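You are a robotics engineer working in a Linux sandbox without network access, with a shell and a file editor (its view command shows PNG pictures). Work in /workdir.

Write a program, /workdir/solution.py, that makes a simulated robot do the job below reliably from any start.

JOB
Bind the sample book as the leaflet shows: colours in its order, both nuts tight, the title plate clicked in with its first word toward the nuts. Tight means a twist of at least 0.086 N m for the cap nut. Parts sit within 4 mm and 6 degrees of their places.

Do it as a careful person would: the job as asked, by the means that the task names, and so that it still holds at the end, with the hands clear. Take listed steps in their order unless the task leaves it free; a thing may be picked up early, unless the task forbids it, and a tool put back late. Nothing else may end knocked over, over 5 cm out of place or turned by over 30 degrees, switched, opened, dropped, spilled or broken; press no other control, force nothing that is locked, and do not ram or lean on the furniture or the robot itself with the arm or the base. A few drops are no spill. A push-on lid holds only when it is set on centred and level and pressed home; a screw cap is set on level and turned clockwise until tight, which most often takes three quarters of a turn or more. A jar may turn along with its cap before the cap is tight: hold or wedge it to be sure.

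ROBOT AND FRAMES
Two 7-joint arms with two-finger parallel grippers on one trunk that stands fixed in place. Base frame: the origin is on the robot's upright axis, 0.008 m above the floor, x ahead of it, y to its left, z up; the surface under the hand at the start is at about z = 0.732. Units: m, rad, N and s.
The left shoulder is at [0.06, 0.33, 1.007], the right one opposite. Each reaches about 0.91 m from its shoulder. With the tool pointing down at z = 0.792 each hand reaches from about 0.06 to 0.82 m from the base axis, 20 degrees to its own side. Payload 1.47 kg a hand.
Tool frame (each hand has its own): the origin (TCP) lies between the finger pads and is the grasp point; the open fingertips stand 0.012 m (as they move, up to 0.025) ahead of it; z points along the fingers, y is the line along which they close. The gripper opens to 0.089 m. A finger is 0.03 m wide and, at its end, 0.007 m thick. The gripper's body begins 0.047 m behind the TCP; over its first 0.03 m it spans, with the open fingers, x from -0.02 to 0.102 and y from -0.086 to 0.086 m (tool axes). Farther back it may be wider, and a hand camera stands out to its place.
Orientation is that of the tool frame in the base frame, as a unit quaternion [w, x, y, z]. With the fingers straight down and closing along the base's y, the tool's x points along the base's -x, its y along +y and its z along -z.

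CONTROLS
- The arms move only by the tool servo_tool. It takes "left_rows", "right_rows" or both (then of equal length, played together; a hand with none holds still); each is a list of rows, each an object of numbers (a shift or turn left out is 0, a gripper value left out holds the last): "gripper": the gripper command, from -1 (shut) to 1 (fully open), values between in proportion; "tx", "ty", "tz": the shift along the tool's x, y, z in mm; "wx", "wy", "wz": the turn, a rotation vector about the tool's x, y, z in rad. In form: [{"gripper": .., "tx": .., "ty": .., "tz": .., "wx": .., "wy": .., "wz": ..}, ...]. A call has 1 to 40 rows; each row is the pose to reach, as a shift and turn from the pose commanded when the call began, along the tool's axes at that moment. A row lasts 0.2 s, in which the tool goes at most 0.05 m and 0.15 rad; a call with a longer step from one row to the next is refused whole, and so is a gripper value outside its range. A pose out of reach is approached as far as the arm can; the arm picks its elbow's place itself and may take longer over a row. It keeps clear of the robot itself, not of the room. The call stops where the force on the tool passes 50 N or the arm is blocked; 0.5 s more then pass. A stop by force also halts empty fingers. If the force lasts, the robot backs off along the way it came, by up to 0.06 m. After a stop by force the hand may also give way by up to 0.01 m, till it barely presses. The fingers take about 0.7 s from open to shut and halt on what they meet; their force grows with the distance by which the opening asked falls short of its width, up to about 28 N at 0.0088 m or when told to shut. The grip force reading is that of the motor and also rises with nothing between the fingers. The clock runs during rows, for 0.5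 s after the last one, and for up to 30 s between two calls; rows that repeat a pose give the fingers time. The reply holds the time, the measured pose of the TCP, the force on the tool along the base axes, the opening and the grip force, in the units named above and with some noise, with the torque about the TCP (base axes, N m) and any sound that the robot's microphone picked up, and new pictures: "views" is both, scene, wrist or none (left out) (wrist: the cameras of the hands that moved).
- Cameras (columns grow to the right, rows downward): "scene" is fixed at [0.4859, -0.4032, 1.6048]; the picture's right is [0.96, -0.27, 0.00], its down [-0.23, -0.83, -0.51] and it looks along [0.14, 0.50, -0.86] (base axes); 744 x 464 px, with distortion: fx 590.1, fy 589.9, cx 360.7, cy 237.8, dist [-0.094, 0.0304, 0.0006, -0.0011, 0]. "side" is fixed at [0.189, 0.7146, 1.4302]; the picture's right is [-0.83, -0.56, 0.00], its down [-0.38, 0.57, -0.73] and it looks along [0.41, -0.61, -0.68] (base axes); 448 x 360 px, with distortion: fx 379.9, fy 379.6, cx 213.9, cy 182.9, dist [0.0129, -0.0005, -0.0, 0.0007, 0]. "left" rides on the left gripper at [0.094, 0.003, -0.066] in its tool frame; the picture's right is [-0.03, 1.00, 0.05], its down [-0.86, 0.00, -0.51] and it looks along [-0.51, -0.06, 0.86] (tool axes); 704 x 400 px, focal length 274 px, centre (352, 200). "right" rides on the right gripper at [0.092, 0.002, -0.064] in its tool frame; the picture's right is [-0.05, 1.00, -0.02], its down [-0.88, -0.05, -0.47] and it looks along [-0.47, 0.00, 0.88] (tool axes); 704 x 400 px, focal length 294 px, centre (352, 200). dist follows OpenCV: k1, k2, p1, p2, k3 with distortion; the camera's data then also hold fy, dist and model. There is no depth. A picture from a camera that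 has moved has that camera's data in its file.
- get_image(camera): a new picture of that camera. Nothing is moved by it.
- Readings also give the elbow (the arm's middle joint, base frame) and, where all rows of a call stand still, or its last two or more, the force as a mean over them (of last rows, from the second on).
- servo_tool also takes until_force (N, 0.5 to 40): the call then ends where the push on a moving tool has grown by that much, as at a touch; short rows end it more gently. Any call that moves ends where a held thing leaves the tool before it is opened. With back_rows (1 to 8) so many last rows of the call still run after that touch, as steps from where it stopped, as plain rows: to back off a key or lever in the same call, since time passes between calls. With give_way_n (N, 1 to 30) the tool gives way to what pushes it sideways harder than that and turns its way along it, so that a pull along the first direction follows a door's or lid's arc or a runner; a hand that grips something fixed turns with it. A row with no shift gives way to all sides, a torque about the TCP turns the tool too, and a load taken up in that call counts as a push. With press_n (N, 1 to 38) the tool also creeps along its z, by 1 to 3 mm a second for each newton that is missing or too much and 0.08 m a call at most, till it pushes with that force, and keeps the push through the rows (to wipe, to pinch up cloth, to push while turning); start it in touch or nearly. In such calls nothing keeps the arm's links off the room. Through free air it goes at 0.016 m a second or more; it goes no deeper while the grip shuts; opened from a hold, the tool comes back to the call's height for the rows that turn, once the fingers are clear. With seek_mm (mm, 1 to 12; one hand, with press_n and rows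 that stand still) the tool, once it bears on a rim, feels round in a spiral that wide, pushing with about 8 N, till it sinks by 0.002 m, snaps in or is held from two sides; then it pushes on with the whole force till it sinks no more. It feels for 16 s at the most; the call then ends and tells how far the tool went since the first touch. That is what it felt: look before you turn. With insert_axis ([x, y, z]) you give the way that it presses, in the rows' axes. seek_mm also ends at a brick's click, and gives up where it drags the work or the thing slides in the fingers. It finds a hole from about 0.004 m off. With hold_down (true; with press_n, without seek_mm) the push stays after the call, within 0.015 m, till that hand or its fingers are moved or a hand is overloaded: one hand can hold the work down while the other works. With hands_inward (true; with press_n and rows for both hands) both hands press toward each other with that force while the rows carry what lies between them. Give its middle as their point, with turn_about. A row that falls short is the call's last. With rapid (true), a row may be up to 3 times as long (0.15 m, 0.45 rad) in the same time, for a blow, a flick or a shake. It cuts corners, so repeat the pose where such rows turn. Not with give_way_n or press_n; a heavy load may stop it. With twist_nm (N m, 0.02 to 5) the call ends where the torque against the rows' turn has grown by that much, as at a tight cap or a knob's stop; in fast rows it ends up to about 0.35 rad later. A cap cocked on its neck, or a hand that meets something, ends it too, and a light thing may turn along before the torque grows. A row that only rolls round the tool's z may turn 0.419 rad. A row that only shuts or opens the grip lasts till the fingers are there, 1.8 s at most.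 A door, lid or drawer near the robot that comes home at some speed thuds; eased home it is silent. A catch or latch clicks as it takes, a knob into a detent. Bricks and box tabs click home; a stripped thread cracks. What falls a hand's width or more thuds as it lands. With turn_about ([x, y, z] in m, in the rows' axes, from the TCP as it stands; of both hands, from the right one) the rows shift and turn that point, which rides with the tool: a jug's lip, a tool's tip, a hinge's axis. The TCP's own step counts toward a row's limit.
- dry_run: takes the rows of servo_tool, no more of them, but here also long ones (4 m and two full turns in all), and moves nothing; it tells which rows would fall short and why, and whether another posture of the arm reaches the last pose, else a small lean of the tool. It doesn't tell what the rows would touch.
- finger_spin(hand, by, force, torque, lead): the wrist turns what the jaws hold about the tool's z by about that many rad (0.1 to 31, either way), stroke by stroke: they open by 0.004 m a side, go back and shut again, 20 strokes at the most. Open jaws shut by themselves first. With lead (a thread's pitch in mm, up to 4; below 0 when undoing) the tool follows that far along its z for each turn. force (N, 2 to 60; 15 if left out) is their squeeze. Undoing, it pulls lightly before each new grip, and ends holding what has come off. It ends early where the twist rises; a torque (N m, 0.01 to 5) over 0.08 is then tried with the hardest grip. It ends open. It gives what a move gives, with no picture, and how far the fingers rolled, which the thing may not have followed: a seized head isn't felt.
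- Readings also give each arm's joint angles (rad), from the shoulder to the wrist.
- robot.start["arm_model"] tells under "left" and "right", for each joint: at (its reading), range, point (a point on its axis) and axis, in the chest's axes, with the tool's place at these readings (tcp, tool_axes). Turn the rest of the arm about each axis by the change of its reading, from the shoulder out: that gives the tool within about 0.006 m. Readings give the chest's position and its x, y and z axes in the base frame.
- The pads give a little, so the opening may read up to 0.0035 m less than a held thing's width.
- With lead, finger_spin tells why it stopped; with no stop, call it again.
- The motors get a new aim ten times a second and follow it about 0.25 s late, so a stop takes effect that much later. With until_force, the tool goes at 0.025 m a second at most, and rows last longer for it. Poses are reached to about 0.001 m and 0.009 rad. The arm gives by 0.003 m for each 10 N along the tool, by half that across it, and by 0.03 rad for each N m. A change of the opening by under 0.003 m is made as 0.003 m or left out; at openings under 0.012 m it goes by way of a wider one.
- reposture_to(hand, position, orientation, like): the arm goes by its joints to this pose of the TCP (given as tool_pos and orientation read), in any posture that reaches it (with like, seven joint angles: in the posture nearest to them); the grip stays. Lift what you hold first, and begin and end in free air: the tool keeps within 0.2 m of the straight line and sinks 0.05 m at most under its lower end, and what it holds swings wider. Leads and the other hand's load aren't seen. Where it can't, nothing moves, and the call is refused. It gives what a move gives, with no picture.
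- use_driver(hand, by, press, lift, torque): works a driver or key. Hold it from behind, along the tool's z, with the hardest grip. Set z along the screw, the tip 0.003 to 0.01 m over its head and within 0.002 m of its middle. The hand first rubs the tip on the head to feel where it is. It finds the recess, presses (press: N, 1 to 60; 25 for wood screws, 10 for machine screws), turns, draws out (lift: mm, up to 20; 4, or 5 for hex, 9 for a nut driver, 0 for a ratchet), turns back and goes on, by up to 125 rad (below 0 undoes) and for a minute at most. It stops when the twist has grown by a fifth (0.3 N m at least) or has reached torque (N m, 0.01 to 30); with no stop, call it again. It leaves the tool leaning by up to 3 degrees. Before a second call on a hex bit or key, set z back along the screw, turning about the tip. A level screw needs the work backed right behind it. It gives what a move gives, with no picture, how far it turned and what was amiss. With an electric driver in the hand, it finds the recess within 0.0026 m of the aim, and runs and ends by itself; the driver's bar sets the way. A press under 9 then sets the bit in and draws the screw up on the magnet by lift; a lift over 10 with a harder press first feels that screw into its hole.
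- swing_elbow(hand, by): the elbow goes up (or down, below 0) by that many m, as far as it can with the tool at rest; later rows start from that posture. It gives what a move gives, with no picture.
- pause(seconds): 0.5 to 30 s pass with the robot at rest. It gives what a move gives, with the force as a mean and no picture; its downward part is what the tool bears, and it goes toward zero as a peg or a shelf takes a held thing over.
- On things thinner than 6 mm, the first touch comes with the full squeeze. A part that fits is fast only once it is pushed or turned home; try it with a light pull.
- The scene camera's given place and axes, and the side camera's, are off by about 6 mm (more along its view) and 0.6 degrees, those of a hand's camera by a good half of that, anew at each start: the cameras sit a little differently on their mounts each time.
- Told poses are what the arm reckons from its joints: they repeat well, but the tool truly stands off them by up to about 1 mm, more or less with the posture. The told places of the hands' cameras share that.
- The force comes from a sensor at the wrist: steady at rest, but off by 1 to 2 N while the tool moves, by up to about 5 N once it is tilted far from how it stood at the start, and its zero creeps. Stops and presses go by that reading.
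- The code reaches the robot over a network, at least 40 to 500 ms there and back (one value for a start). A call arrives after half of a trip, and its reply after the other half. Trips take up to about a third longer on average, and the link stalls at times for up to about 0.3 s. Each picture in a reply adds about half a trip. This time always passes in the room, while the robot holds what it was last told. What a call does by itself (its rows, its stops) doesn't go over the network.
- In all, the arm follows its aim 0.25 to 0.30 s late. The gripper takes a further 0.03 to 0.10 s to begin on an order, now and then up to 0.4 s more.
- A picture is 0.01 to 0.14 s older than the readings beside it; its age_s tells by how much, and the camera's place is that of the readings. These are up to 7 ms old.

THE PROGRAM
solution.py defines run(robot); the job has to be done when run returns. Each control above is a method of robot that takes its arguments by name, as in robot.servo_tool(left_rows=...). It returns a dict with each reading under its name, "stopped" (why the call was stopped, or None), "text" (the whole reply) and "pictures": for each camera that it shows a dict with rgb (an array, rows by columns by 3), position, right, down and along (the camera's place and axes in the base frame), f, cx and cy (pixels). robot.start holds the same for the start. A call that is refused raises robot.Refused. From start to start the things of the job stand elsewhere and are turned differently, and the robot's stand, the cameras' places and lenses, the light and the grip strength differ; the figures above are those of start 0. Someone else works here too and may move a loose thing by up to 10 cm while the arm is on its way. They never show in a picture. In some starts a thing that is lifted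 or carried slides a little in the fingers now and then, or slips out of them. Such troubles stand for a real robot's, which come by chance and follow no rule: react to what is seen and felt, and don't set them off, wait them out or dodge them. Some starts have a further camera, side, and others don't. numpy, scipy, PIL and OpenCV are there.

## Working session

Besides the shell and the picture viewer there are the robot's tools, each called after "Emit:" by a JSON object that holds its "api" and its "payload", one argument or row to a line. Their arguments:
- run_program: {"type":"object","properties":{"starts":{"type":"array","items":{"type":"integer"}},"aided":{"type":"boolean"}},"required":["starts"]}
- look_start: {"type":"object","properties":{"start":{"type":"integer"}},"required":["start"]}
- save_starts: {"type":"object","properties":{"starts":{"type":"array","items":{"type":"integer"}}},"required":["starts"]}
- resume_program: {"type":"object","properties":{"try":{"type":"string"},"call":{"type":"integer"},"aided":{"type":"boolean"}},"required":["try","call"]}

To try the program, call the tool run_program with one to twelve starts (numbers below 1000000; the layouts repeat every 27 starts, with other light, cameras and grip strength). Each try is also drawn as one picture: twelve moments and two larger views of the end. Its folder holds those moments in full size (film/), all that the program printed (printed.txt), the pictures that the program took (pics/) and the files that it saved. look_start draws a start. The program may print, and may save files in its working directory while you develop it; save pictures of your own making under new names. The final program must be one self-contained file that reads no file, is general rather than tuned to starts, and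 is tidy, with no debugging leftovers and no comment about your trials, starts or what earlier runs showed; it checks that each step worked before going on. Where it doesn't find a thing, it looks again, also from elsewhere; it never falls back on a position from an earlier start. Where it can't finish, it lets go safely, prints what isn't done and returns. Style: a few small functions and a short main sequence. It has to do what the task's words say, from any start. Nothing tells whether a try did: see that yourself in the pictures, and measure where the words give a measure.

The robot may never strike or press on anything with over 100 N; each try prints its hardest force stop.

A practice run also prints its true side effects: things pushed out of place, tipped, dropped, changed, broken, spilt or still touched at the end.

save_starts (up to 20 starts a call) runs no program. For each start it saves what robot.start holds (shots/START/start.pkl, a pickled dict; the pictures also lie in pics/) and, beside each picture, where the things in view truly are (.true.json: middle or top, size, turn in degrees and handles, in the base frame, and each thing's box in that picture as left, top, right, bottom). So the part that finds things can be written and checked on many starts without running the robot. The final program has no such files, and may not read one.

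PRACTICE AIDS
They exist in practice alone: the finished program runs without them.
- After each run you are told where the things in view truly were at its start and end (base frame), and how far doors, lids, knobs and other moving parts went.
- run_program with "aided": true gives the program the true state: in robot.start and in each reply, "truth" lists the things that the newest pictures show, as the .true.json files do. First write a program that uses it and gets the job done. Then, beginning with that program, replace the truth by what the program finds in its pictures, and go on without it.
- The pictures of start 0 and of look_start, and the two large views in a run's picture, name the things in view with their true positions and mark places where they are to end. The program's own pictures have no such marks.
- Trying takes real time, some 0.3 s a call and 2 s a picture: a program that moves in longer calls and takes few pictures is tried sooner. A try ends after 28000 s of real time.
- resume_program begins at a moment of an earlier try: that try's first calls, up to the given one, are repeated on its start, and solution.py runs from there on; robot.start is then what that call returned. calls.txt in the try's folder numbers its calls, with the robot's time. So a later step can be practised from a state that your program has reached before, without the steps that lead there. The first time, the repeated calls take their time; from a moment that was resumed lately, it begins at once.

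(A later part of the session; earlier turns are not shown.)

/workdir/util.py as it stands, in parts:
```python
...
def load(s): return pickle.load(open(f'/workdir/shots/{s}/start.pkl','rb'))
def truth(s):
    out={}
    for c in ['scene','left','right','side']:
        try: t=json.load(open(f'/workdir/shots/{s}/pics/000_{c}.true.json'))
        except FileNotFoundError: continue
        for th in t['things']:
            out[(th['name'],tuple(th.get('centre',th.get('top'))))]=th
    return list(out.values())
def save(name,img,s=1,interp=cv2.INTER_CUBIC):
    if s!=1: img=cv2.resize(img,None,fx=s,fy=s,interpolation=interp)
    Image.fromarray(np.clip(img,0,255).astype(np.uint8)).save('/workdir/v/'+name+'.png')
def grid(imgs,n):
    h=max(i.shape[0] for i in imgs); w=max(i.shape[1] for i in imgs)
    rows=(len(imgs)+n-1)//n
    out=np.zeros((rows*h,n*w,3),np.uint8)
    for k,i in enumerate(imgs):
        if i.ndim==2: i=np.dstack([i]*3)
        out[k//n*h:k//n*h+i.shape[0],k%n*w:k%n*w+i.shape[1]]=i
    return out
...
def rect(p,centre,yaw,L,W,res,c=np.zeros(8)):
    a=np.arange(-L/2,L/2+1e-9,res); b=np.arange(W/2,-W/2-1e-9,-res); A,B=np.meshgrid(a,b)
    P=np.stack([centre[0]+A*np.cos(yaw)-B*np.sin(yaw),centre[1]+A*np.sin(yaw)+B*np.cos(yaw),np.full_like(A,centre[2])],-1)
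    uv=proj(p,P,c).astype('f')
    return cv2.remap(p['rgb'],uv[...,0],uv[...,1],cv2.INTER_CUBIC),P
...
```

```bash
cd /workdir && cat src/d_arm.py src/e_job.py
```

```text
# ---------------------------------------------------------------- arms

class Arm:
    """One arm with its gripper and camera."""

    def __init__(self, robot, side):
        self.robot, self.side, self.reply = robot, side, robot.start
        self.sign = 1 if side == "left" else -1
        self.shoulder = np.array([0.06, 0.33 * self.sign])
        self.camera_error = np.eye(4)
        self.table = NOMINAL_TABLE  # its height as this arm reckons it
        self.held = None  # the part in the fingers, placed in the hand's frame
        self.source = None  # the pose in which the hand took it
        self.loose = []  # the parts last seen on this arm's side
        self.pulls = []  # where and by how much its board has to be pushed back
        self.aim = self.pose

    @property
    def pose(self):
        tool = frame(*self.reply[self.side + "_tool_pos"])
        tool[:3, :3] = Rotation.from_quat(np.roll(self.reply[self.side + "_orientation"], -1)).as_matrix()
        return tool @ TURNED_OVER

    @property
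    def opening(self):
        return self.reply[self.side + "_width"]

    @property
    def gripping(self):
        return self.reply[self.side + "_finger_force"] > 2.0 and self.opening > 0.004

    def look(self):
        return View(self.robot.get_image(camera=self.side)["pictures"][self.side], self)

    def clear(self, pose=None):
        """The pose, by default the present one, raised to where the hand is clear of everything."""
        pose = self.aim if pose is None else pose
        return raised(pose, max(self.table + TRAVEL - pose[2, 3], 0))

    def wrist(self, pose):
        """About how far the wrist is turned from its middle at this pose."""
        x, y = self.shoulder - pose[:2, 3]
        return wrapped(coordinates(pose)[3] - np.arctan2(y, x))

    def way(self, start, goal, step):
        """Poses from start to goal that turn the way round which the wrist allows."""
        a, b = coordinates(start), coordinates(goal)
        turn = self.wrist(goal) - self.wrist(start)
        b[3] = a[3] + turn + wrapped(b[3] - a[3] - turn)
        count = int(max(norm((b - a)[:3]) / step, np.abs(b - a)[3:].sum() / 0.145)) + 1
        return [frame(*c) for c in np.linspace(a, b, count + 1)[1:]]

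    def servo(self, poses, opening=None, **options):
        """Plays the poses as rows; tells whether they ran without a stop."""
        for first in range(0, len(poses), 40):
            chunk, rows = poses[first:first + 40], []
            for pose in chunk:
                step = TURNED_OVER @ inv(self.aim) @ pose @ TURNED_OVER
                values = np.r_[step[:3, 3] / MM, Rotation.from_matrix(step[:3, :3]).as_rotvec()]
                rows.append(dict(zip(("tx", "ty", "tz", "wx", "wy", "wz"), values.tolist())))
            if opening is not None:
                rows[0]["gripper"] = float(np.clip(2 * opening / FULL_OPENING - 1, -1, 1))
            self.reply = self.robot.servo_tool(**{self.side + "_rows": rows}, **options)
            if self.reply["stopped"]:
                self.aim = self.pose
                return False
            self.aim = chunk[-1]
        return True

    def move(self, *goals, opening=None):
        """Goes through free air by way of the goals."""
        poses = [self.aim]
        for goal in goals:
            poses += self.way(poses[-1], goal, 0.04)
        ran = self.servo(poses[1:] + poses[-1:] * 2, opening)
        miss = coordinates(inv(goals[-1]) @ self.pose)
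        if not ran or norm(miss[:3]) > 0.005 or norm(miss[3:]) > 0.04:
            self.aim = self.pose
            raise Trouble(f"the {self.side} arm fell short ({self.reply['stopped'] or 'out of reach'})")

    def feel(self, goal, force, step=0.002):
        """Goes toward the goal till it touches; tells how far short of it the hand stays."""
        self.servo(self.way(self.aim, goal, step), until_force=force)
        return norm(self.pose[:3, 3] - goal[:3, 3])

    def settle(self, goal):
        """Comes down to the goal again and again, each time aiming off by what the joints' friction cost."""
        aim = goal
        for _ in range(4):
            self.move(frame(0.003, 0.003, 0.008) @ aim @ frame(yaw=0.02), raised(aim, 0.003), aim)
            miss = coordinates(inv(self.pose) @ goal)
            print('   settle', np.round(miss * 1000, 1), file=DBG)
            if norm(miss[:2]) < 0.35 * MM and abs(miss[3]) < 0.004:
                return
            aim = aim @ frame(*0.8 * miss[:4])

    def set_fingers(self, opening):
        self.servo([self.aim] * 2, opening)

    def reposture(self, pose, like):
        turn = np.roll(Rotation.from_matrix((pose @ TURNED_OVER)[:3, :3]).as_quat(), 1)
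        self.reply = self.robot.reposture_to(hand=self.side, position=pose[:3, 3].tolist(),
                                             orientation=turn.tolist(), like=like)
        self.aim = pose


# ---------------------------------------------------------------- finding things

@dataclass
class Bench:
    """The two arms, and what is known of the things in front of them."""
    left: Arm
    right: Arm
    unit: float = MM
    book: Part = None
    cloths: np.ndarray = None  # the leaves' colours in the leaflet's order


def lookouts(arm):
    """The poses from which an arm's camera covers its side of the table, the likeliest first."""
    ys, z = ((0.4, 0.29, 0.18, 0.07, -0.04), 0.96) if arm.side == "left" else ((-0.27, -0.18, -0.09, 0.0), 0.92)
    return [[frame(x, y, z + higher, arm.sign * QUARTER) for y in ys]
            for x, higher in ((0.6, 0.0), (0.5, 0.0), (0.56, 0.04))]


def rest(arm):
    arm.move(arm.clear(), frame(0.55, 0.3 * arm.sign, 0.92, arm.sign * QUARTER))


def sightings(bench, view, height):
    """The loose flat parts in a view, of the kinds that its arm handles."""
    if view.arm is bench.left:
        parts = flat_parts(view, ["leaf", "front cover"], height, bench.unit)
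    else:
        parts = [replace(part, kind="brass strip") if brassy(part.colour) else part
                 for part in flat_parts(view, ["spacer"], height, bench.unit)]
    return [part for part in parts if norm((part.pose - bench.book.pose)[:2, 3]) > 0.008]


def survey(bench, arm, poses):
    """Looks from the poses and notes each loose part once."""
    parts = []
    for pose in poses:
        arm.move(arm.clear(), pose, opening=FULL_OPENING)
        parts += sightings(bench, arm.look(), arm.table + 0.01)
    arm.loose = []
    for part in sorted(parts, key=lambda part: (part.kind != "brass strip", -part.quality)):
        if all(norm((part.middle - other.middle)[:2]) > 0.015 for other in arm.loose):
            arm.loose.append(part)
    print('survey', arm.side, [(p.kind[:2], round(p.quality, 2)) for p in arm.loose], file=DBG)


def take_stock(bench, arm, kinds):
    for poses in lookouts(arm):
        survey(bench, arm, poses)
        if sorted(part.kind for part in arm.loose) == sorted(kinds):
            return
    raise Trouble(f"not all parts on the {arm.side} are to be seen")


def read_leaflet(arm):
    """The leaves' colours in the order of the leaflet's steps."""
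    for x, y in ((0.65, 0.08), (0.6, -0.02), (0.6, 0.2)):
        arm.reposture(frame(x, y, 1.06, pitch=-0.73), LOOKING_AHEAD)
        arm.set_fingers(0.0)
        view = arm.look()
        leaflet = find_leaflet(view, arm.table)
        print('leaflet', round(leaflet.quality, 2), file=DBG)
        if leaflet.quality > 0.65:
            arm.reposture(lookouts(arm)[0][0], ELBOW_UP)
            return leaflet_colours(view, leaflet)
    raise Trouble("the leaflet is not to be seen")


def match_colours(printed, parts):
    """The real leaves' colours, put in the order of the printed ones."""
    cloths = np.array([part.colour for part in parts if part.kind == "leaf"])
    balanced = cloths / cloths.mean(0) * printed.mean(0)
    return cloths[linear_sum_assignment(((tint(printed)[:, None] - tint(balanced)) ** 2).sum(2))[1]]


def find_back_cover(arm):
    for poses in lookouts(arm):
        for pose in poses[2:]:
            arm.move(pose, opening=FULL_OPENING)
            for part in flat_parts(arm.look(), ["back cover", "front cover", "leaf"], arm.table, MM):
                if part.kind == "back cover":
                    return part
    raise Trouble("the back cover is not to be seen")


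def calibrate(arm, cover):
    """Touches the back cover and views it from three sides: that gives its size and the camera's true place."""
    x, y = arm.shoulder - cover.middle[:2]
    above, views = frame(*cover.middle[:2], arm.table, np.arctan2(y, x)), []
    for turn, aside, height in ((-1.4, 0, 0.1), (0, -0.08, 0.115), (0, 0, 0.19), (0, 0.08, 0.115), (1.4, 0, 0.1)):
        arm.move(above @ frame(0, aside, height, turn * arm.sign), opening=FULL_OPENING)
        views.append(arm.look())
    seen = flat_parts(views[2], ["back cover"], cover.pose[2, 3], cover.unit, most=4)
    if not seen:
        raise Trouble("the back cover is not where it was")
    cover = min(seen, key=lambda part: norm(part.middle - cover.middle))
    touch = raised(handy(arm, cover.pose @ frame(0.065)), arm.table - cover.pose[2, 3] + fingertip(0.0))
    arm.move(raised(touch, 0.085), opening=0.0)
    arm.move(raised(touch, 0.025))
    if arm.feel(raised(touch, -0.02), 2.0, step=0.0012) < 0.002:
        raise Trouble("no back cover is to be felt")
    arm.table = arm.pose[2, 3] - fingertip(0.0) - cover.height * cover.unit
    arm.move(arm.clear())
    middle = views[2].point(views[2].pixels(cover.middle), arm.table)
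    cover.unit *= (views[2].pose[2, 3] - arm.table) / (views[2].pose[2, 3] - cover.pose[2, 3])
    cover.pose = frame(*(middle - cover.middle)) @ cover.pose
    for reach in (10, 5, 2):
        cover = fit(views, cover, (5 * MM, 5 * MM, 0, 0.05, 0, 0), reach, calibrating=True)
    print('calib', arm.side, round(arm.table, 4), np.round(coordinates(arm.camera_error) * 1000, 1), round(cover.unit * 1000, 4), round(cover.quality, 2), np.round(cover.middle, 4), file=DBG)
    if cover.quality < SURE:
        raise Trouble(f"the {arm.side} camera's views of the back cover disagree")
    return cover


def find(bench, arm, kind, number=None):
    """Looks closely at a loose part: where it was last seen, and else all over the table."""
    def wanted(part):
        return part.kind == kind and (kind != "leaf" or norm(tint(bench.cloths) - tint(part.colour), axis=1).argmin() == number)

    for poses in [None] + lookouts(arm):
        if poses:
            survey(bench, arm, poses)
        for guess in sorted(filter(wanted, arm.loose), key=lambda part: part.middle[0]):
            arm.loose = [part for part in arm.loose if part is not guess]
            arm.move(arm.clear(), arm.clear(grip_on(arm, guess)), opening=opening_for(guess))
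            for part in filter(wanted, sightings(bench, arm.look(), guess.pose[2, 3])):
                if norm((part.middle - guess.middle)[:2]) < 0.03:
                    print('found', kind, number, np.round(part.middle, 4), round(np.degrees(coordinates(part.pose)[3]), 1), round(part.quality, 2), file=DBG)
                    return part
    raise Trouble(f"no {kind} is to be seen")


# ---------------------------------------------------------------- handling

def grip_width(part):
    return 2 * part.unit * (POSTS[1] + POST_RADIUS if part.kind == "back cover" else SLABS[part.kind][2])


def opening_for(part):
    return grip_width(part) + 0.0075


def grip_on(arm, part):
    """The place of the fingertips on a part's underside, turned as suits the wrist."""
    if part.kind in ("leaf", "front cover"):
        return part.pose @ frame(42 * part.unit)
    return handy(arm, part.pose)


def handy(arm, pose):
    """The pose or its half turn, whichever suits the wrist better."""
    return min(pose, pose @ frame(yaw=np.pi), key=lambda pose: abs(arm.wrist(pose) + arm.sign * 0.9))


def grasp(arm, part, tips):
    """Takes the part with the fingertips at this place, or as near as what it lies on lets them, and lifts it."""
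    width, opening = grip_width(part), opening_for(part)
    goal, growth = raised(tips, fingertip(width)), fingertip(width) - fingertip(opening)
    arm.move(arm.clear(goal), raised(goal, 0.03), raised(goal, 0.015), opening=opening)
    if not arm.servo(arm.way(arm.aim, goal, 0.003), until_force=2.5):
        if arm.pose[2, 3] - fingertip(opening) > max(part.pose[2, 3], tips[2, 3]) + 0.0015:
            raise Trouble(f"the fingers met something beside the {part.kind}")
        arm.move(raised(arm.pose, growth))
    for _ in range(3):
        if not arm.gripping:
            arm.set_fingers(width - 0.009)
    print('  grasp', np.round(coordinates(inv(arm.pose) @ part.pose) * 1000, 1), round(arm.opening - width, 4), arm.reply[arm.side + '_finger_force'], arm.reply[arm.side + '_force'], file=DBG)
    x, _, z, yaw, _, _ = coordinates(inv(arm.pose) @ part.pose)
    arm.held, arm.source = replace(part, pose=frame(x, 0, z, QUARTER * round(yaw / QUARTER))), arm.aim
    if not arm.gripping or arm.opening > width + 0.0025:
        raise Trouble(f"the fingers did not close on the {part.kind}")
    arm.move(raised(arm.aim, 0.01), arm.clear())


def release(arm):
    """Opens the fingers a little and draws the hand up."""
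    arm.set_fingers(opening_for(arm.held) + 0.0015)
    arm.held = None
    arm.move(raised(arm.aim, 0.01), arm.clear())


def set_down(arm, pose):
    """Lowers the hand to this pose, or till what it holds bears, and lets go."""
    if norm((arm.aim - pose)[:3, 3]) > 0.005:
        arm.move(arm.clear(), arm.clear(pose), raised(pose, 0.025))
        arm.feel(raised(pose, -MM), 2.5, 0.004)
    release(arm)


def clutter(view, pose, xs, ys):
    """The share of a level patch that is hidden or shows edges."""
    points = grid(pose, np.arange(*xs, MM), np.arange(*ys, MM))
    return np.mean((np.abs(edge_field(view, points)) > 0.5) | ~view.shows(points))


def bring_back_cover(arm, cover):
    """Sets the back cover down on bare table where both hands work well, its posts to the right."""
    arm.move(frame(0.44, 0.0, 0.98, QUARTER), opening=FULL_OPENING)
    view = arm.look()
    places = [frame(x, y, arm.table, QUARTER) for x in (0.39, 0.37, 0.42, 0.45) for y in (-0.02, -0.05, 0.01)]
    place = min(places, key=lambda pose: round(clutter(view, pose, (-0.025, 0.13), (-0.045, 0.045)), 2))
    arm.move(arm.clear(handy(arm, cover.pose @ frame(0.05))))
    cover = fit([arm.look()], cover, ON_THE_TABLE)
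    if cover.quality < SURE:
        raise Trouble("the back cover is not where it was")
    grasp(arm, cover, raised(grip_on(arm, cover), 0.012))
    goal = place @ inv(arm.held.pose)
    arm.move(arm.clear(goal), raised(goal, 0.025))
    arm.feel(goal, 2.5, 0.004)
    if not arm.gripping:
        raise Trouble("the back cover has slipped out of the fingers")
    release(arm)
    return replace(cover, pose=place)


def drag(arm, place, shift):
    """Slides a board along x by pressing the shut fingers on it; tells how far it went."""
    touch = raised(place, fingertip(0.0))
    arm.move(arm.clear(), arm.clear(touch), opening=0.0)
    arm.move(raised(touch, 0.028))
    if not 0.003 < arm.feel(touch, 3.0) < 0.014:
        raise Trouble("the fingers did not come down on bare board")
    start = arm.pose
    arm.servo([start] * 4 + arm.way(start, frame(shift) @ start, 0.006), press_n=12.0)
    print('drag', shift, np.round(coordinates(inv(start) @ arm.pose) * 1000, 1), arm.reply[arm.side + '_force'], arm.reply['stopped'], file=DBG)
    arm.aim = arm.pose
    went = arm.pose[0, 3] - start[0, 3]
    arm.servo(arm.way(arm.aim, frame(-0.003 * np.sign(shift), 0, 0.005) @ arm.aim, 0.002) + [raised(arm.aim, 0.04)] * 2)
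    print('drag', np.round(coordinates(inv(arm.aim) @ arm.pose) * 1000, 1), arm.reply[arm.side + '_force'], arm.reply['stopped'], file=DBG)
    arm.aim = arm.pose
    arm.move(arm.clear())
    return went


def pull_board(arm):
    """Draws an arm's board nearer if parts on it lie out of reach."""
    middles = np.array([part.middle[:2] for part in arm.loose])
    x, y = (middles - arm.shoulder).T
    excess = np.max(x - np.sqrt(UPRIGHT_REACH ** 2 - y ** 2))
    if excess < 0.005:
        return
    spots = grid(frame(*middles.mean(0), arm.table), np.arange(-0.04, 0.01, MM), np.arange(-0.02, 0.02, MM)).reshape(-1, 3)
    footprint = grid(np.eye(4), np.linspace(-0.01, 0.01, 5), np.linspace(-0.015, 0.015, 7)).reshape(-1, 3)
    room = np.min([part.gap(spots[:, None] + footprint) for part in arm.loose], (0, 2))
    place = frame(*spots[room.argmax()], arm.sign * QUARTER)
    print('room', room.max(), file=DBG)
    went = drag(arm, place, -excess - 0.01)
    arm.pulls.append((frame(went) @ place, -went))
    arm.loose = [replace(part, pose=frame(went) @ part.pose) for part in arm.loose]


def return_board(arm):
    while arm.pulls:
        drag(arm, *arm.pulls.pop())
    rest(arm)


def sight_book(bench, views):
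    """Notes where the book lies in these views."""
    book = replace(bench.book, pose=raised(bench.book.pose, views[0].arm.table - bench.book.pose[2, 3]))
    book = refit(views, book, ON_THE_TABLE, SURE, [frame(x * MM, y * MM) for x in (-5, 0, 5) for y in (-5, 0, 5)])
    print('  book', np.round(coordinates(book.pose)[:4] * 1000, 1), round(book.quality, 2), file=DBG)
    if book.quality < 0.3:
        raise Trouble("the book is not where it was")
    bench.book = book


def view_book(bench, arm):
    """Views the book's posts from both sides."""
    facing, views = bench.book.pose @ frame(yaw=0 if arm is bench.left else np.pi), []
    for aside in (-0.075, 0.075):
        arm.move(arm.clear(), arm.clear(facing @ frame(0.04, aside * arm.sign)))
        views.append(arm.look())
    sight_book(bench, views)
    return views[-1]


def check_hold(arm, view):
    """Sees just how the part sits in the fingers; tells how far it has shifted."""
    part = arm.held
    if not arm.gripping:
        raise Trouble(f"the {part.kind} has slipped out of the fingers")
    pivot = inv(part.pose) @ frame(z=part.pose[2, 3])
    slips = [pivot @ frame(x * MM, pitch=pitch) @ inv(pivot) for x in range(-8, 9, 4) for pitch in (-0.12, 0, 0.12)]
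    arm.held = refit([view.from_hand()], part, IN_THE_FINGERS, 0.65, slips)
    print('  held', np.round(coordinates(arm.held.pose) * 1000, 1), round(arm.held.quality, 2), file=DBG)
    if arm.held.quality < 0.5 or arm.held.pose[2, 2] < np.cos(0.15):
        raise Trouble(f"the {part.kind} has turned in the fingers")
    return norm((arm.held.pose - part.pose)[:3, 3])


def slip_on(arm, depth):
    """Lowers a hole over a post's tip, circling a little if it catches."""
    goal = raised(arm.aim, -depth)
    if arm.servo(arm.way(arm.aim, goal, 0.0015), until_force=1.5):
        return True
    print('  caught', round((arm.pose - goal)[2, 3] * 1000, 1), file=DBG)
    circles = [frame(0.0013 * np.cos(k * np.pi / 4), 0.0013 * np.sin(k * np.pi / 4), -k * MM / 8) @ arm.aim for k in range(25)]
    return arm.servo(circles + arm.way(raised(arm.aim, -0.003), goal, MM), until_force=7.0)


def thread(bench, arm, kind, number=None):
    """Fetches a part and lowers it over both posts onto the book."""
    part = find(bench, arm, kind, number)
    tips = grip_on(arm, part)
    if arm is bench.right:
        part.pose = tips @ frame(yaw=np.pi)
    grasp(arm, part, raised(tips, -0.0035))
    check_hold(arm, view_book(bench, arm))
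    book = bench.book
    for _ in range(3):
        arm.settle(raised(book.pose, POST_TOP * book.unit + 0.003) @ inv(arm.held.pose))
        if check_hold(arm, arm.look()) < 0.8 * MM:
            break
    if not slip_on(arm, 0.011) or check_hold(arm, arm.look()) > 0.003:
        raise Trouble(f"the {kind} did not go over the posts")
    drop = (arm.pose @ arm.held.pose - book.pose)[2, 3] - book.height * book.unit - 0.0035
    short = arm.feel(raised(arm.aim, -max(drop, 0)), 4.0, 0.004)
    print('  thread', kind, round(short, 4), arm.reply[arm.side + '_force'], arm.reply['time_s'], file=DBG)
    if short > 0.004:
        raise Trouble(f"the {kind} sticks on the posts")
    release(arm)
    book.layers += (kind,)
    sight_book(bench, [arm.look()])
    rest(arm)
```

```bash
cd /workdir && cat src/f_nuts.py; echo ------; cat t1.py; echo ------; cat t2.py; echo -----; cat devtail.py; echo -----; cat state.py; echo ----; cat off.py; echo ----; cat calls.py; ls runs | tail -30
```

```text
# ---------------------------------------------------------------- nuts and title plate

def inspect_nut(arm, guess):
    """Views a nut from near by."""
    above, views = frame(*guess.middle[:2], arm.table + 0.085, -QUARTER), []
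    for aside in (-0.03, 0.03):
        arm.move(*[] if views else [arm.clear(), arm.clear(above)], above @ frame(0.065, aside), opening=FULL_OPENING)
        views.append(arm.look())
    return views
------
def run(robot):
    left, right = Arm(robot, "left"), Arm(robot, "right")
    bench = Bench(left, right)
    right.reposture(frame(0.58, -0.3, 0.97, -QUARTER), ELBOW_UP)
    printed = read_leaflet(left)
    bench.book = bring_back_cover(left, calibrate(left, find_back_cover(left)))
    bench.unit, right.table = bench.book.unit, left.table
    take_stock(bench, left, ["leaf"] * LEAF_COUNT + ["front cover"])
    bench.cloths = match_colours(printed, left.loose)
    pull_board(left)
    rest(left)
    bench.book = calibrate(right, bench.book)
    take_stock(bench, right, ["spacer"] * LEAF_COUNT + ["brass strip"])
    pull_board(right)
    rest(right)
    for number in range(LEAF_COUNT):
        thread(bench, left, "leaf", number)
        thread(bench, right, "spacer")
    thread(bench, left, "front cover")
    thread(bench, right, "brass strip")
    return_board(left); return_board(right)
------

def run(robot):
    bench,left,right=restore(robot); a=right; u=bench.unit; a.aim=a.pose; left.aim=left.pose
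    b=frame(0.3945,-0.015,0.7414,QUARTER)
    def tr(t):
        r=robot.get_image(camera='scene'); print(t,[(x['name'][:7],x['centre'],x['yaw'],x['tilt'],x['foot_top_z']) for x in r['truth'] if x['name'][:5] in ('front',) or 'nut' in x['name']],file=DBG)
    g=b@frame(0.1,-0.044,0.025,QUARTER,0,0.87)@frame(z=fingertip(0))
    left.move(left.clear(g),g,opening=0.0); rep(left)
    for by in (16,11):
        a.reply=robot.finger_spin(hand='right',by=by,lead=0.8,torque=0.11); rep(a); print(a.reply['time_s'],a.reply['fingers rolled'],a.reply['strokes'],a.reply['right_joint angles'][6],file=DBG); a.aim=a.pose
    tr('spun'); ang=0
    for stroke in range(4):
        a.set_fingers(0.024); c=coordinates(a.aim); a.move(frame(*c[:3],-1.1)); z=a.reply['right_wrist_torque'][2]
        a.set_fingers(0.0); a.set_fingers(0.0); T=[]
        for k in range(12):
            a.servo([a.aim@frame(yaw=-0.15)]+[a.aim@frame(z=-0.00004,yaw=-0.3)]*3); T.append(a.reply['right_wrist_torque'][2]); ang+=0.3
            if k%6==5: tr(round(ang,1))
            if T[-1]-z>0.125: break
        print(z,T,file=DBG); rep(a)
        if T[-1]-z>0.125: break
    tr('twisted')
    a.set_fingers(0.03); a.move(a.clear()); tr('up'); left.move(frame(0.015)@g,frame(0.015,0,0.1)@g); rest(left); tr('end')
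-----

import pickle, traceback, io
DBG=io.StringIO(); np.set_printoptions(suppress=True,linewidth=200)
def rep(a,t=''): print(t,np.round(coordinates(a.pose)*1000,1).tolist(),a.reply[a.side+'_force'],a.reply[a.side+'_wrist_torque'][2],a.opening,a.reply[a.side+'_finger_force'],(a.reply['stopped'] or '')[:170],file=DBG)
class Rec:
    def __init__(s,r): s._r=r; s.start=r.start; s.Refused=r.Refused; s.log=[('start',{},s.slim(r.start))]
    def slim(s,o): return {k:({c:{a:b for a,b in p.items() if a!='rgb'} for c,p in v.items()} if k=='pictures' else v) for k,v in o.items()}
    def __getattr__(s,n):
        def f(**k):
            try: o=getattr(s._r,n)(**k)
            except s._r.Refused as e: s.log.append((n,k,{'refused':str(e)})); raise
            s.log.append((n,k,s.slim(o))); return o
        return f
_run=run
def run(robot):
    r=Rec(robot)
    try: _run(r)
    except Exception as e: print(repr(e)[:200],[(f.name,f.lineno) for f in traceback.extract_tb(e.__traceback__)][1:])
    finally: open('dbg.txt','w').write(DBG.getvalue()); pickle.dump(r.log,open('log.pkl','wb'))
-----
# python state.py runs/dir call > restore.py : code that rebuilds the bench as it was when that call had returned
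import sys,io,contextlib
from off import *
d,call=sys.argv[1],int(sys.argv[2]); G={}
def hook(S):
    init=S.Bench.__init__
    def i2(b,*a,**k):
        init(b,*a,**k); G['b']=b; r=b.left.robot; T=type(r); ga=T.__getattr__
        def g(s,n):
            if s.i>=call: raise End
            return ga(s,n)
        T.__getattr__=g
    S.Bench.__init__=i2
with contextlib.redirect_stdout(io.StringIO()): S,F=replay(d,hook=hook)
np.set_printoptions(precision=6,suppress=True,linewidth=10**6); b=G['b']
R=lambda x:repr(x).replace('\n','').replace('array(','np.array(').replace(', dtype=float32','')
print('\ndef restore(robot):\n    left, right = Arm(robot, "left"), Arm(robot, "right")\n    bench = Bench(left, right)')
for a in (b.left,b.right):
    for k,v in vars(a).items():
        if k not in ('robot','reply','side'): print(f'    {a.side}.{k} = {R(v)}')
for k,v in vars(b).items():
    if k not in ('left','right'): print(f'    bench.{k} = {R(v)}')
print('    return bench, left, right')
----
# offline helpers
import glob, pickle, types, numpy as np, cv2, sys, time
from PIL import Image
import util
from util import save, grid as tile, truth
def module(*extra):
    src=''.join(open(f).read() for f in sorted(glob.glob('/workdir/src/*.py'))+list(extra))
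    open('/tmp/sol.py','w').write(src); sys.path.insert(0,'/tmp'); import sol; return sol
def folder(run,start): return glob.glob(f'/workdir/runs/{run:03d}_start{start}')[0] if run is not None else sorted(glob.glob(f'/workdir/runs/*_start{start}'))[-1]
def log(d):
    L=pickle.load(open(d+'/log.pkl','rb'))
    files=sorted([f for f in glob.glob(d+'/pics/*.png') if int(f.split('/')[-1].split('_')[0])>0],key=lambda f:int(f.split('/')[-1].split('_')[0])); k=0
    files=files[len(files)-sum(len(o.get('pictures',{})) for n,a,o in L[1:]):]
    for n,a,o in L[1:]:
        for c,p in o.get('pictures',{}).items():
            assert c in files[k]; p['file']=files[k]; k+=1
    return L
def views(S,d,which=None):
    L=log(d); r=types.SimpleNamespace(start=L[0][2]); arms={s:S.Arm(r,s) for s in ('left','right')}; out=[]
    for n,a,o in L[1:]:
        if 'left_tool_pos' in o:
            for A in arms.values(): A.reply=o
        for c,p in o.get('pictures',{}).items():
            out.append(S.View(dict(p,rgb=np.array(Image.open(p['file']).convert('RGB'))),arms[c]) if which is None or len(out) in which else None)
    return out
def img(v): return (v.rgb*255).astype(np.uint8)
SURV=[(8,0),(8,1)]+[(9,s) for s in (2,8,10,12,14,17,24,25)]
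def facts(s):
    b=[t for t in truth(s%27) if t['name']=='back cover'][0]; return b['foot_top_z'][0],b['size'][0]/0.127
def over(S,v,parts,k=1.0,im=None,text=True):
    im=cv2.resize(img(v),None,fx=k,fy=k,interpolation=cv2.INTER_CUBIC) if im is None else im
    for p in parts:
        P=S.visible_edges(v,p)[0]
        if not len(P): continue
        u=(S.projected(v,p,P)[0]+0.5)*k-0.5
        for q in np.round(u).astype(int): cv2.circle(im,tuple(q.tolist()),1 if k>1.5 else 0,(0,255,255) if p.quality>0.5 else (255,0,255),-1)
        if text: cv2.putText(im,'%s %.2f'%(p.kind[:2],p.quality),tuple((u.mean(0)-[25,0]).astype(int).tolist()),0,0.45,(255,0,0),1)
    return im
def zoom(S,v,parts,size=390,pad=10,text=''):
    U=[S.projected(v,p,P)[0] for p in parts for P in [S.visible_edges(v,p)[0]] if len(P)]
    if not U: return np.zeros((size,size,3),np.uint8)
    u=np.vstack(U); lo=u.min(0)-pad; hi=u.max(0)+pad; s=size/(hi-lo).max(); lo=(lo+hi)/2-size/s/2
    im=cv2.warpAffine(img(v),np.array([[s,0,-lo[0]*s],[0,s,-lo[1]*s]]),(size,size),flags=cv2.INTER_CUBIC)
    for k,u in enumerate(U):
        for q in np.round((u-lo)*s).astype(int): cv2.circle(im,tuple(q.tolist()),1,[(0,255,255),(255,0,255)][k%2],-1)
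    cv2.putText(im,text+' '+' '.join('%.2f'%p.quality for p in parts),(3,14),0,0.5,(255,0,0),1)
    return im
class End(BaseException): pass
def replay(d,src=None,hook=None):
    """runs the run's own program (or src) on its log; returns module, list of (caller, call no, views, guess, result)"""
    import importlib.util, io
    L=log(d); spec=importlib.util.spec_from_file_location('rp',src or d+'/solution.py'); S=importlib.util.module_from_spec(spec); sys.modules['rp']=S; spec.loader.exec_module(S)
    class R:
        start=L[0][2]; i=0
        class Refused(Exception): pass
        def __getattr__(s,n):
            def f(**k):
                s.i+=1
                if s.i>=len(L) or L[s.i][0]!=n: print('replay ends at',s.i,'of',len(L)); raise End
                o=L[s.i][2]
                if 'refused' in o: raise s.Refused(o['refused'])
                return dict(o,pictures={c:dict(p,rgb=np.array(Image.open(p['file']).convert('RGB'))) for c,p in o.get('pictures',{}).items()})
            return f
    r=R(); F=[]; fit=S.fit; look=S.Arm.look; S.V={}
    def fit2(views,part,*a,**k):
        o=fit(views,part,*a,**k); f=sys._getframe(1); names=[]
        while f and len(names)<5: names.append(f.f_code.co_name); f=f.f_back
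        F.append((' '.join(names),r.i,views,S.replace(part),S.replace(o))); return o
    def look2(a): v=look(a); S.V[r.i]=v; return v
    S.fit=fit2; S.Arm.look=look2; S.DBG=io.StringIO()
    if hook: hook(S)
    try: getattr(S,'_run',S.run)(r)
    except End: pass
    except S.Trouble as e: print('trouble',e)
    S.fit=fit
    return S,F
----
import sys,pickle,glob,numpy as np
d=sorted(glob.glob(f'/workdir/runs/*_start{sys.argv[1]}'))[-1] if sys.argv[1].isdigit() else sys.argv[1]
L=pickle.load(open(d+'/log.pkl','rb')); a=int(sys.argv[2]); b=int(sys.argv[3]) if len(sys.argv)>3 else None
for i,(n,k,o) in list(enumerate(L))[a:b]:
    h=k.get('hand') or k.get('camera') or ('left' if 'left_rows' in k else 'right')
    if 'refused' in o: print(i,n,o); continue
    if h+'_tool_pos' not in o: print(i,n,h); continue
    tail=o['text'].split('chest axes')[1].split('\n',1)[1:] if 'chest axes' in o['text'] else ''
    print(i,n[:5],h[0],o['time_s'],len(k.get(h+'_rows',[])),{a:b for a,b in k.items() if 'rows' not in a and a not in('hand','like','orientation','position')} or '',o[h+'_tool_pos'],o[h+'_force'],o[h+'_width'],o[h+'_finger_force'],(o['stopped'] or '')[:60],' '.join(tail).replace('\n',' ')[:int(sys.argv[4]) if len(sys.argv)>4 else 0])
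007_start17
007_start25
008_start0
008_start1
009_start10
009_start12
009_start14
009_start17
009_start2
009_start24
009_start25
009_start8
010_start1
011_start1
012_start1
013_start1
013_start10
013_start24
014_start1
014_start24
015_start1
016_start1
017_start1
018_start1
019_start1
019_start24
020_start1
021_start1
022_start1
023_start1
```

View /workdir/start0/pics/000_scene.png

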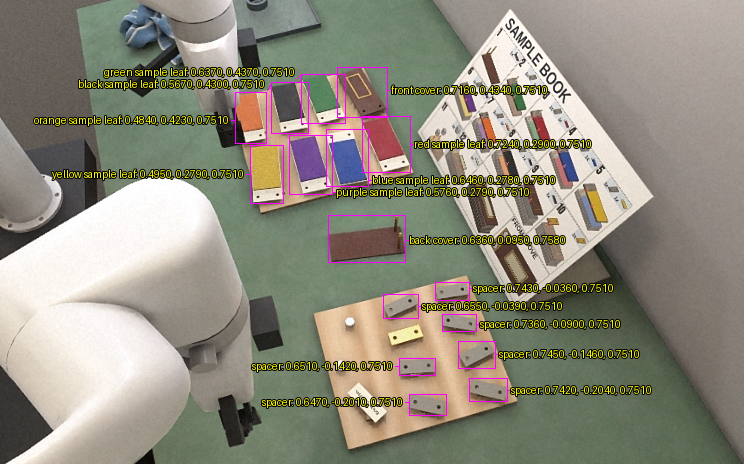

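```bash
cd /workdir && cat nuttest.py; echo -----; cat titletest.py; echo ----; cat util.py; ls; ls shots | tr '\n' ' '; python - <<'E'
from util import truth
for t in truth(1): print({k:v for k,v in t.items() if k not in ('box',)})
E
```

```text
from off import *
np.set_printoptions(suppress=True,linewidth=200,precision=2)
S=module(); MM=0.001; ims=[]
for r,s in SURV:
    z,u=facts(s); u*=MM; C=[]; t=time.time()
    for v in views(S,folder(r,s),[6,7,8,9])[6:10]:
        for m in S.rings(v,z+0.012,7.5*u,10):
            C.append((S.nut_at([v],m[:3,3],u,12),v))
    C.sort(key=lambda c:-c[0].quality); K=[]
    for p,v in C:
        if all(np.linalg.norm(p.middle-q.middle)>0.016 for q,_ in K): K.append((p,v))
    print(s,len(C),round(time.time()-t,1),[(np.round(p.middle[:2],3).tolist(),round(p.pose[2,2]),round(float(p.quality),2)) for p,v in K[:3]])
    ims+=[zoom(S,v,[p],size=100,pad=12,text=str(round(p.pose[2,2]))) for p,v in K[:6]]
save('a',tile(ims,12))
-----
from off import *
np.set_printoptions(suppress=True,linewidth=200,precision=2)
S=module(); MM=0.001; ims=[]
def lettering():
    c=cv2.putText(np.zeros((80,560),np.uint8),"BOOK CLOTHS",(10,60),cv2.FONT_HERSHEY_SIMPLEX,2,255,8)
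    x,y,w,h=cv2.boundingRect(c)
    return cv2.GaussianBlur(cv2.resize(np.float32(c[y:y+h,x:x+w]),(192,18),interpolation=cv2.INTER_AREA),(0,0),2)
T=lettering()
def read(v,p):
    im=S.patch(v,p,np.arange(-4,4.1,0.25),np.arange(-26,26.1,0.25),3.5).mean(2).T
    im=np.ascontiguousarray(im)
    sc=[cv2.matchTemplate(-im,np.ascontiguousarray(t),cv2.TM_CCOEFF_NORMED).max() for t in (T,T[::-1,::-1])]
    pr=im[6:27].min(0); g=(pr[104-18:104-12].mean()-pr[104+13:104+19].mean())/(im.max()-im.min())
    im=np.dstack([(im-im.min())/(im.max()-im.min())*255]*3).astype(np.uint8); im=np.vstack([im,np.zeros((14,209,3),np.uint8)])
    cv2.putText(im,'%.2f %.2f g %.2f q %.2f'%(*sc,g,p.quality),(2,44),0,0.4,(255,255,0),1); ims.append(im)
for r,s in SURV:
    z,u=facts(s); u*=MM
    for v in views(S,folder(r,s),[6,7,8,9])[6:10]:
        for p in S.flat_parts(v,['title plate'],z+0.01,u): read(v,p); print(s,round((p.pose[2,3]-z)*1000,1),end='; ')
for v in views(S,folder(13,24))[-6:]:
    for p in S.flat_parts(v,['title plate'],0.76,1.03*MM): read(v,p)
ims.append(np.dstack([np.pad(T,8)]*3).astype(np.uint8))
save('a',tile(ims,6))
----
import pickle, json, numpy as np, cv2
from PIL import Image
def load(s): return pickle.load(open(f'/workdir/shots/{s}/start.pkl','rb'))
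def truth(s):
    out={}
    for c in ['scene','left','right','side']:
        try: t=json.load(open(f'/workdir/shots/{s}/pics/000_{c}.true.json'))
        except FileNotFoundError: continue
        for th in t['things']:
            out[(th['name'],tuple(th.get('centre',th.get('top'))))]=th
    return list(out.values())
def save(name,img,s=1,interp=cv2.INTER_CUBIC):
    if s!=1: img=cv2.resize(img,None,fx=s,fy=s,interpolation=interp)
    Image.fromarray(np.clip(img,0,255).astype(np.uint8)).save('/workdir/v/'+name+'.png')
def grid(imgs,n):
    h=max(i.shape[0] for i in imgs); w=max(i.shape[1] for i in imgs)
    rows=(len(imgs)+n-1)//n
    out=np.zeros((rows*h,n*w,3),np.uint8)
    for k,i in enumerate(imgs):
        if i.ndim==2: i=np.dstack([i]*3)
        out[k//n*h:k//n*h+i.shape[0],k%n*w:k%n*w+i.shape[1]]=i
    return out
from scipy.spatial.transform import Rotation as Rot
def camR(p):
    R=np.array([p['right'],p['down'],p['along']]).T; u,_,v=np.linalg.svd(R); return u@v
def proj(p,P,c=np.zeros(8)):
    R=camR(p); q=(P-p['position']-R@c[:3])@(R@Rot.from_rotvec(c[3:6]).as_matrix())
    uv=q[...,:2]/q[...,2:]
    if len(c)>6: uv=uv*(1+c[6]+c[7]*(uv**2).sum(-1,keepdims=True))
    return uv*p['f']+[p['cx']-0.5,p['cy']-0.5]
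def rect(p,centre,yaw,L,W,res,c=np.zeros(8)):
    a=np.arange(-L/2,L/2+1e-9,res); b=np.arange(W/2,-W/2-1e-9,-res); A,B=np.meshgrid(a,b)
    P=np.stack([centre[0]+A*np.cos(yaw)-B*np.sin(yaw),centre[1]+A*np.sin(yaw)+B*np.cos(yaw),np.full_like(A,centre[2])],-1)
    uv=proj(p,P,c).astype('f')
    return cv2.remap(p['rgb'],uv[...,0],uv[...,1],cv2.INTER_CUBIC),P
def quatR(q): return Rot.from_quat([q[1],q[2],q[3],q[0]]).as_matrix()
def plane(p,o,ex,ey,xr,yr,res,c,tick=5,gain=1):
    a=np.arange(xr[0],xr[1],res); b=np.arange(yr[1],yr[0],-res); A,B=np.meshgrid(a,b)
    P=np.array(o)+(A[...,None]*np.array(ex)+B[...,None]*np.array(ey))/1000
    uv=proj(p,P,c).astype('f'); im=cv2.remap(np.clip(p['rgb']*float(gain),0,255).astype(np.uint8),uv[...,0],uv[...,1],cv2.INTER_CUBIC)
    for x in range(int(np.ceil(xr[0]/tick))*tick,int(xr[1]),tick):
        for y in range(int(np.ceil(yr[0]/tick))*tick,int(yr[1]),tick):
            cv2.circle(im,(round((x-xr[0])/res),round((yr[1]-y)/res)),1,(0,255,255),-1)
        if x%(2*tick)==0: cv2.putText(im,str(x),(round((x-xr[0])/res)-8,12),0,0.45,(255,0,255),1)
    for y in range(int(np.ceil(yr[0]/tick))*tick,int(yr[1]),tick):
        if y%(2*tick)==0: cv2.putText(im,str(y),(0,round((yr[1]-y)/res)+4),0,0.45,(255,0,255),1)
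    return im
def ax(deg): y=np.radians(deg); return np.array([np.cos(y),np.sin(y),0]),np.array([-np.sin(y),np.cos(y),0])
ba.py
bias.py
c0.npy
calls.py
dev0.py
devtail.py
dims.py
nutdim.py
nuttest.py
off.py
pics
reach.py
restore.py
runs
shots
solution.py
src
start0
state.py
t1.py
t2.py
titletest.py
util.py
v
vis.py
0 1 10 11 12 13 14 15 16 17 18 19 2 20 21 22 23 24 25 26 27 28 29 3 30 31 32 33 34 35 36 37 38 39 4 5 6 7 8 9 {'name': 'back cover', 'centre': [0.58, 0.079, 0.767], 'size': [0.128, 0.054, 0.053], 'yaw': 142.0, 'tilt': 0, 'foot_top_z': [0.741, 0.793]}
{'name': 'green sample leaf', 'centre': [0.684, 0.254, 0.761], 'size': [0.126, 0.052, 0.005], 'yaw': 75.0, 'tilt': 0, 'foot_top_z': [0.758, 0.763]}
{'name': 'spacer', 'centre': [0.701, -0.055, 0.76], 'size': [0.021, 0.052, 0.003], 'yaw': -81.0, 'tilt': 0, 'foot_top_z': [0.759, 0.761]}
{'name': 'red sample leaf', 'centre': [0.548, 0.443, 0.761], 'size': [0.126, 0.052, 0.005], 'yaw': 61.0, 'tilt': 0, 'foot_top_z': [0.758, 0.763]}
{'name': 'spacer', 'centre': [0.699, -0.103, 0.76], 'size': [0.021, 0.052, 0.003], 'yaw': -100.0, 'tilt': 0, 'foot_top_z': [0.759, 0.761]}
{'name': 'blue sample leaf', 'centre': [0.708, 0.418, 0.761], 'size': [0.126, 0.052, 0.005], 'yaw': -93.0, 'tilt': 0, 'foot_top_z': [0.758, 0.763]}
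{'name': 'spacer', 'centre': [0.696, -0.147, 0.76], 'size': [0.021, 0.052, 0.003], 'yaw': -101.0, 'tilt': 0, 'foot_top_z': [0.759, 0.761]}
{'name': 'yellow sample leaf', 'centre': [0.603, 0.263, 0.761], 'size': [0.126, 0.052, 0.005], 'yaw': -112.0, 'tilt': 0, 'foot_top_z': [0.758, 0.763]}
{'name': 'spacer', 'centre': [0.681, -0.202, 0.76], 'size': [0.021, 0.052, 0.003], 'yaw': -107.0, 'tilt': 0, 'foot_top_z': [0.759, 0.761]}
{'name': 'purple sample leaf', 'centre': [0.625, 0.429, 0.761], 'size': [0.126, 0.052, 0.005], 'yaw': 70.0, 'tilt': 0, 'foot_top_z': [0.758, 0.763]}
{'name': 'spacer', 'centre': [0.785, -0.061, 0.76], 'size': [0.021, 0.052, 0.003], 'yaw': -96.0, 'tilt': 0, 'foot_top_z': [0.759, 0.761]}
{'name': 'orange sample leaf', 'centre': [0.781, 0.409, 0.761], 'size': [0.126, 0.052, 0.005], 'yaw': -98.0, 'tilt': 0, 'foot_top_z': [0.758, 0.763]}
{'name': 'spacer', 'centre': [0.781, -0.106, 0.76], 'size': [0.021, 0.052, 0.003], 'yaw': -65.0, 'tilt': 0, 'foot_top_z': [0.759, 0.761]}
{'name': 'black sample leaf', 'centre': [0.53, 0.273, 0.761], 'size': [0.126, 0.052, 0.005], 'yaw': 62.0, 'tilt': 0, 'foot_top_z': [0.758, 0.763]}
{'name': 'spacer', 'centre': [0.771, -0.156, 0.76], 'size': [0.021, 0.052, 0.003], 'yaw': 95.0, 'tilt': 0, 'foot_top_z': [0.759, 0.761]}
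{'name': 'front cover', 'centre': [0.766, 0.248, 0.761], 'size': [0.128, 0.054, 0.006], 'yaw': -106.0, 'tilt': 0, 'foot_top_z': [0.758, 0.764]}
```

```bash
cd /workdir && cat > boards.py <<'E'
from util import *
import sys
ims=[]
for s in range(int(sys.argv[1]),int(sys.argv[2])):
    p=load(s)['pictures']['scene']; T=truth(s)
    sp=np.array([t['centre'] for t in T if t['name']=='spacer']); c=sp.mean(0)+[-0.07,-0.0,0]
    im,_=rect(p,c,0,0.30,0.27,0.00115,np.r_[np.zeros(6),p['dist'][0],p['dist'][1]] if 'dist' in p else np.zeros(8))
    im=np.ascontiguousarray(im); cv2.putText(im,str(s),(3,14),0,0.5,(255,0,0),1); ims.append(im)
save('a',grid(ims,5))
E
python boards.py 0 20
```

```text
(no output)
```

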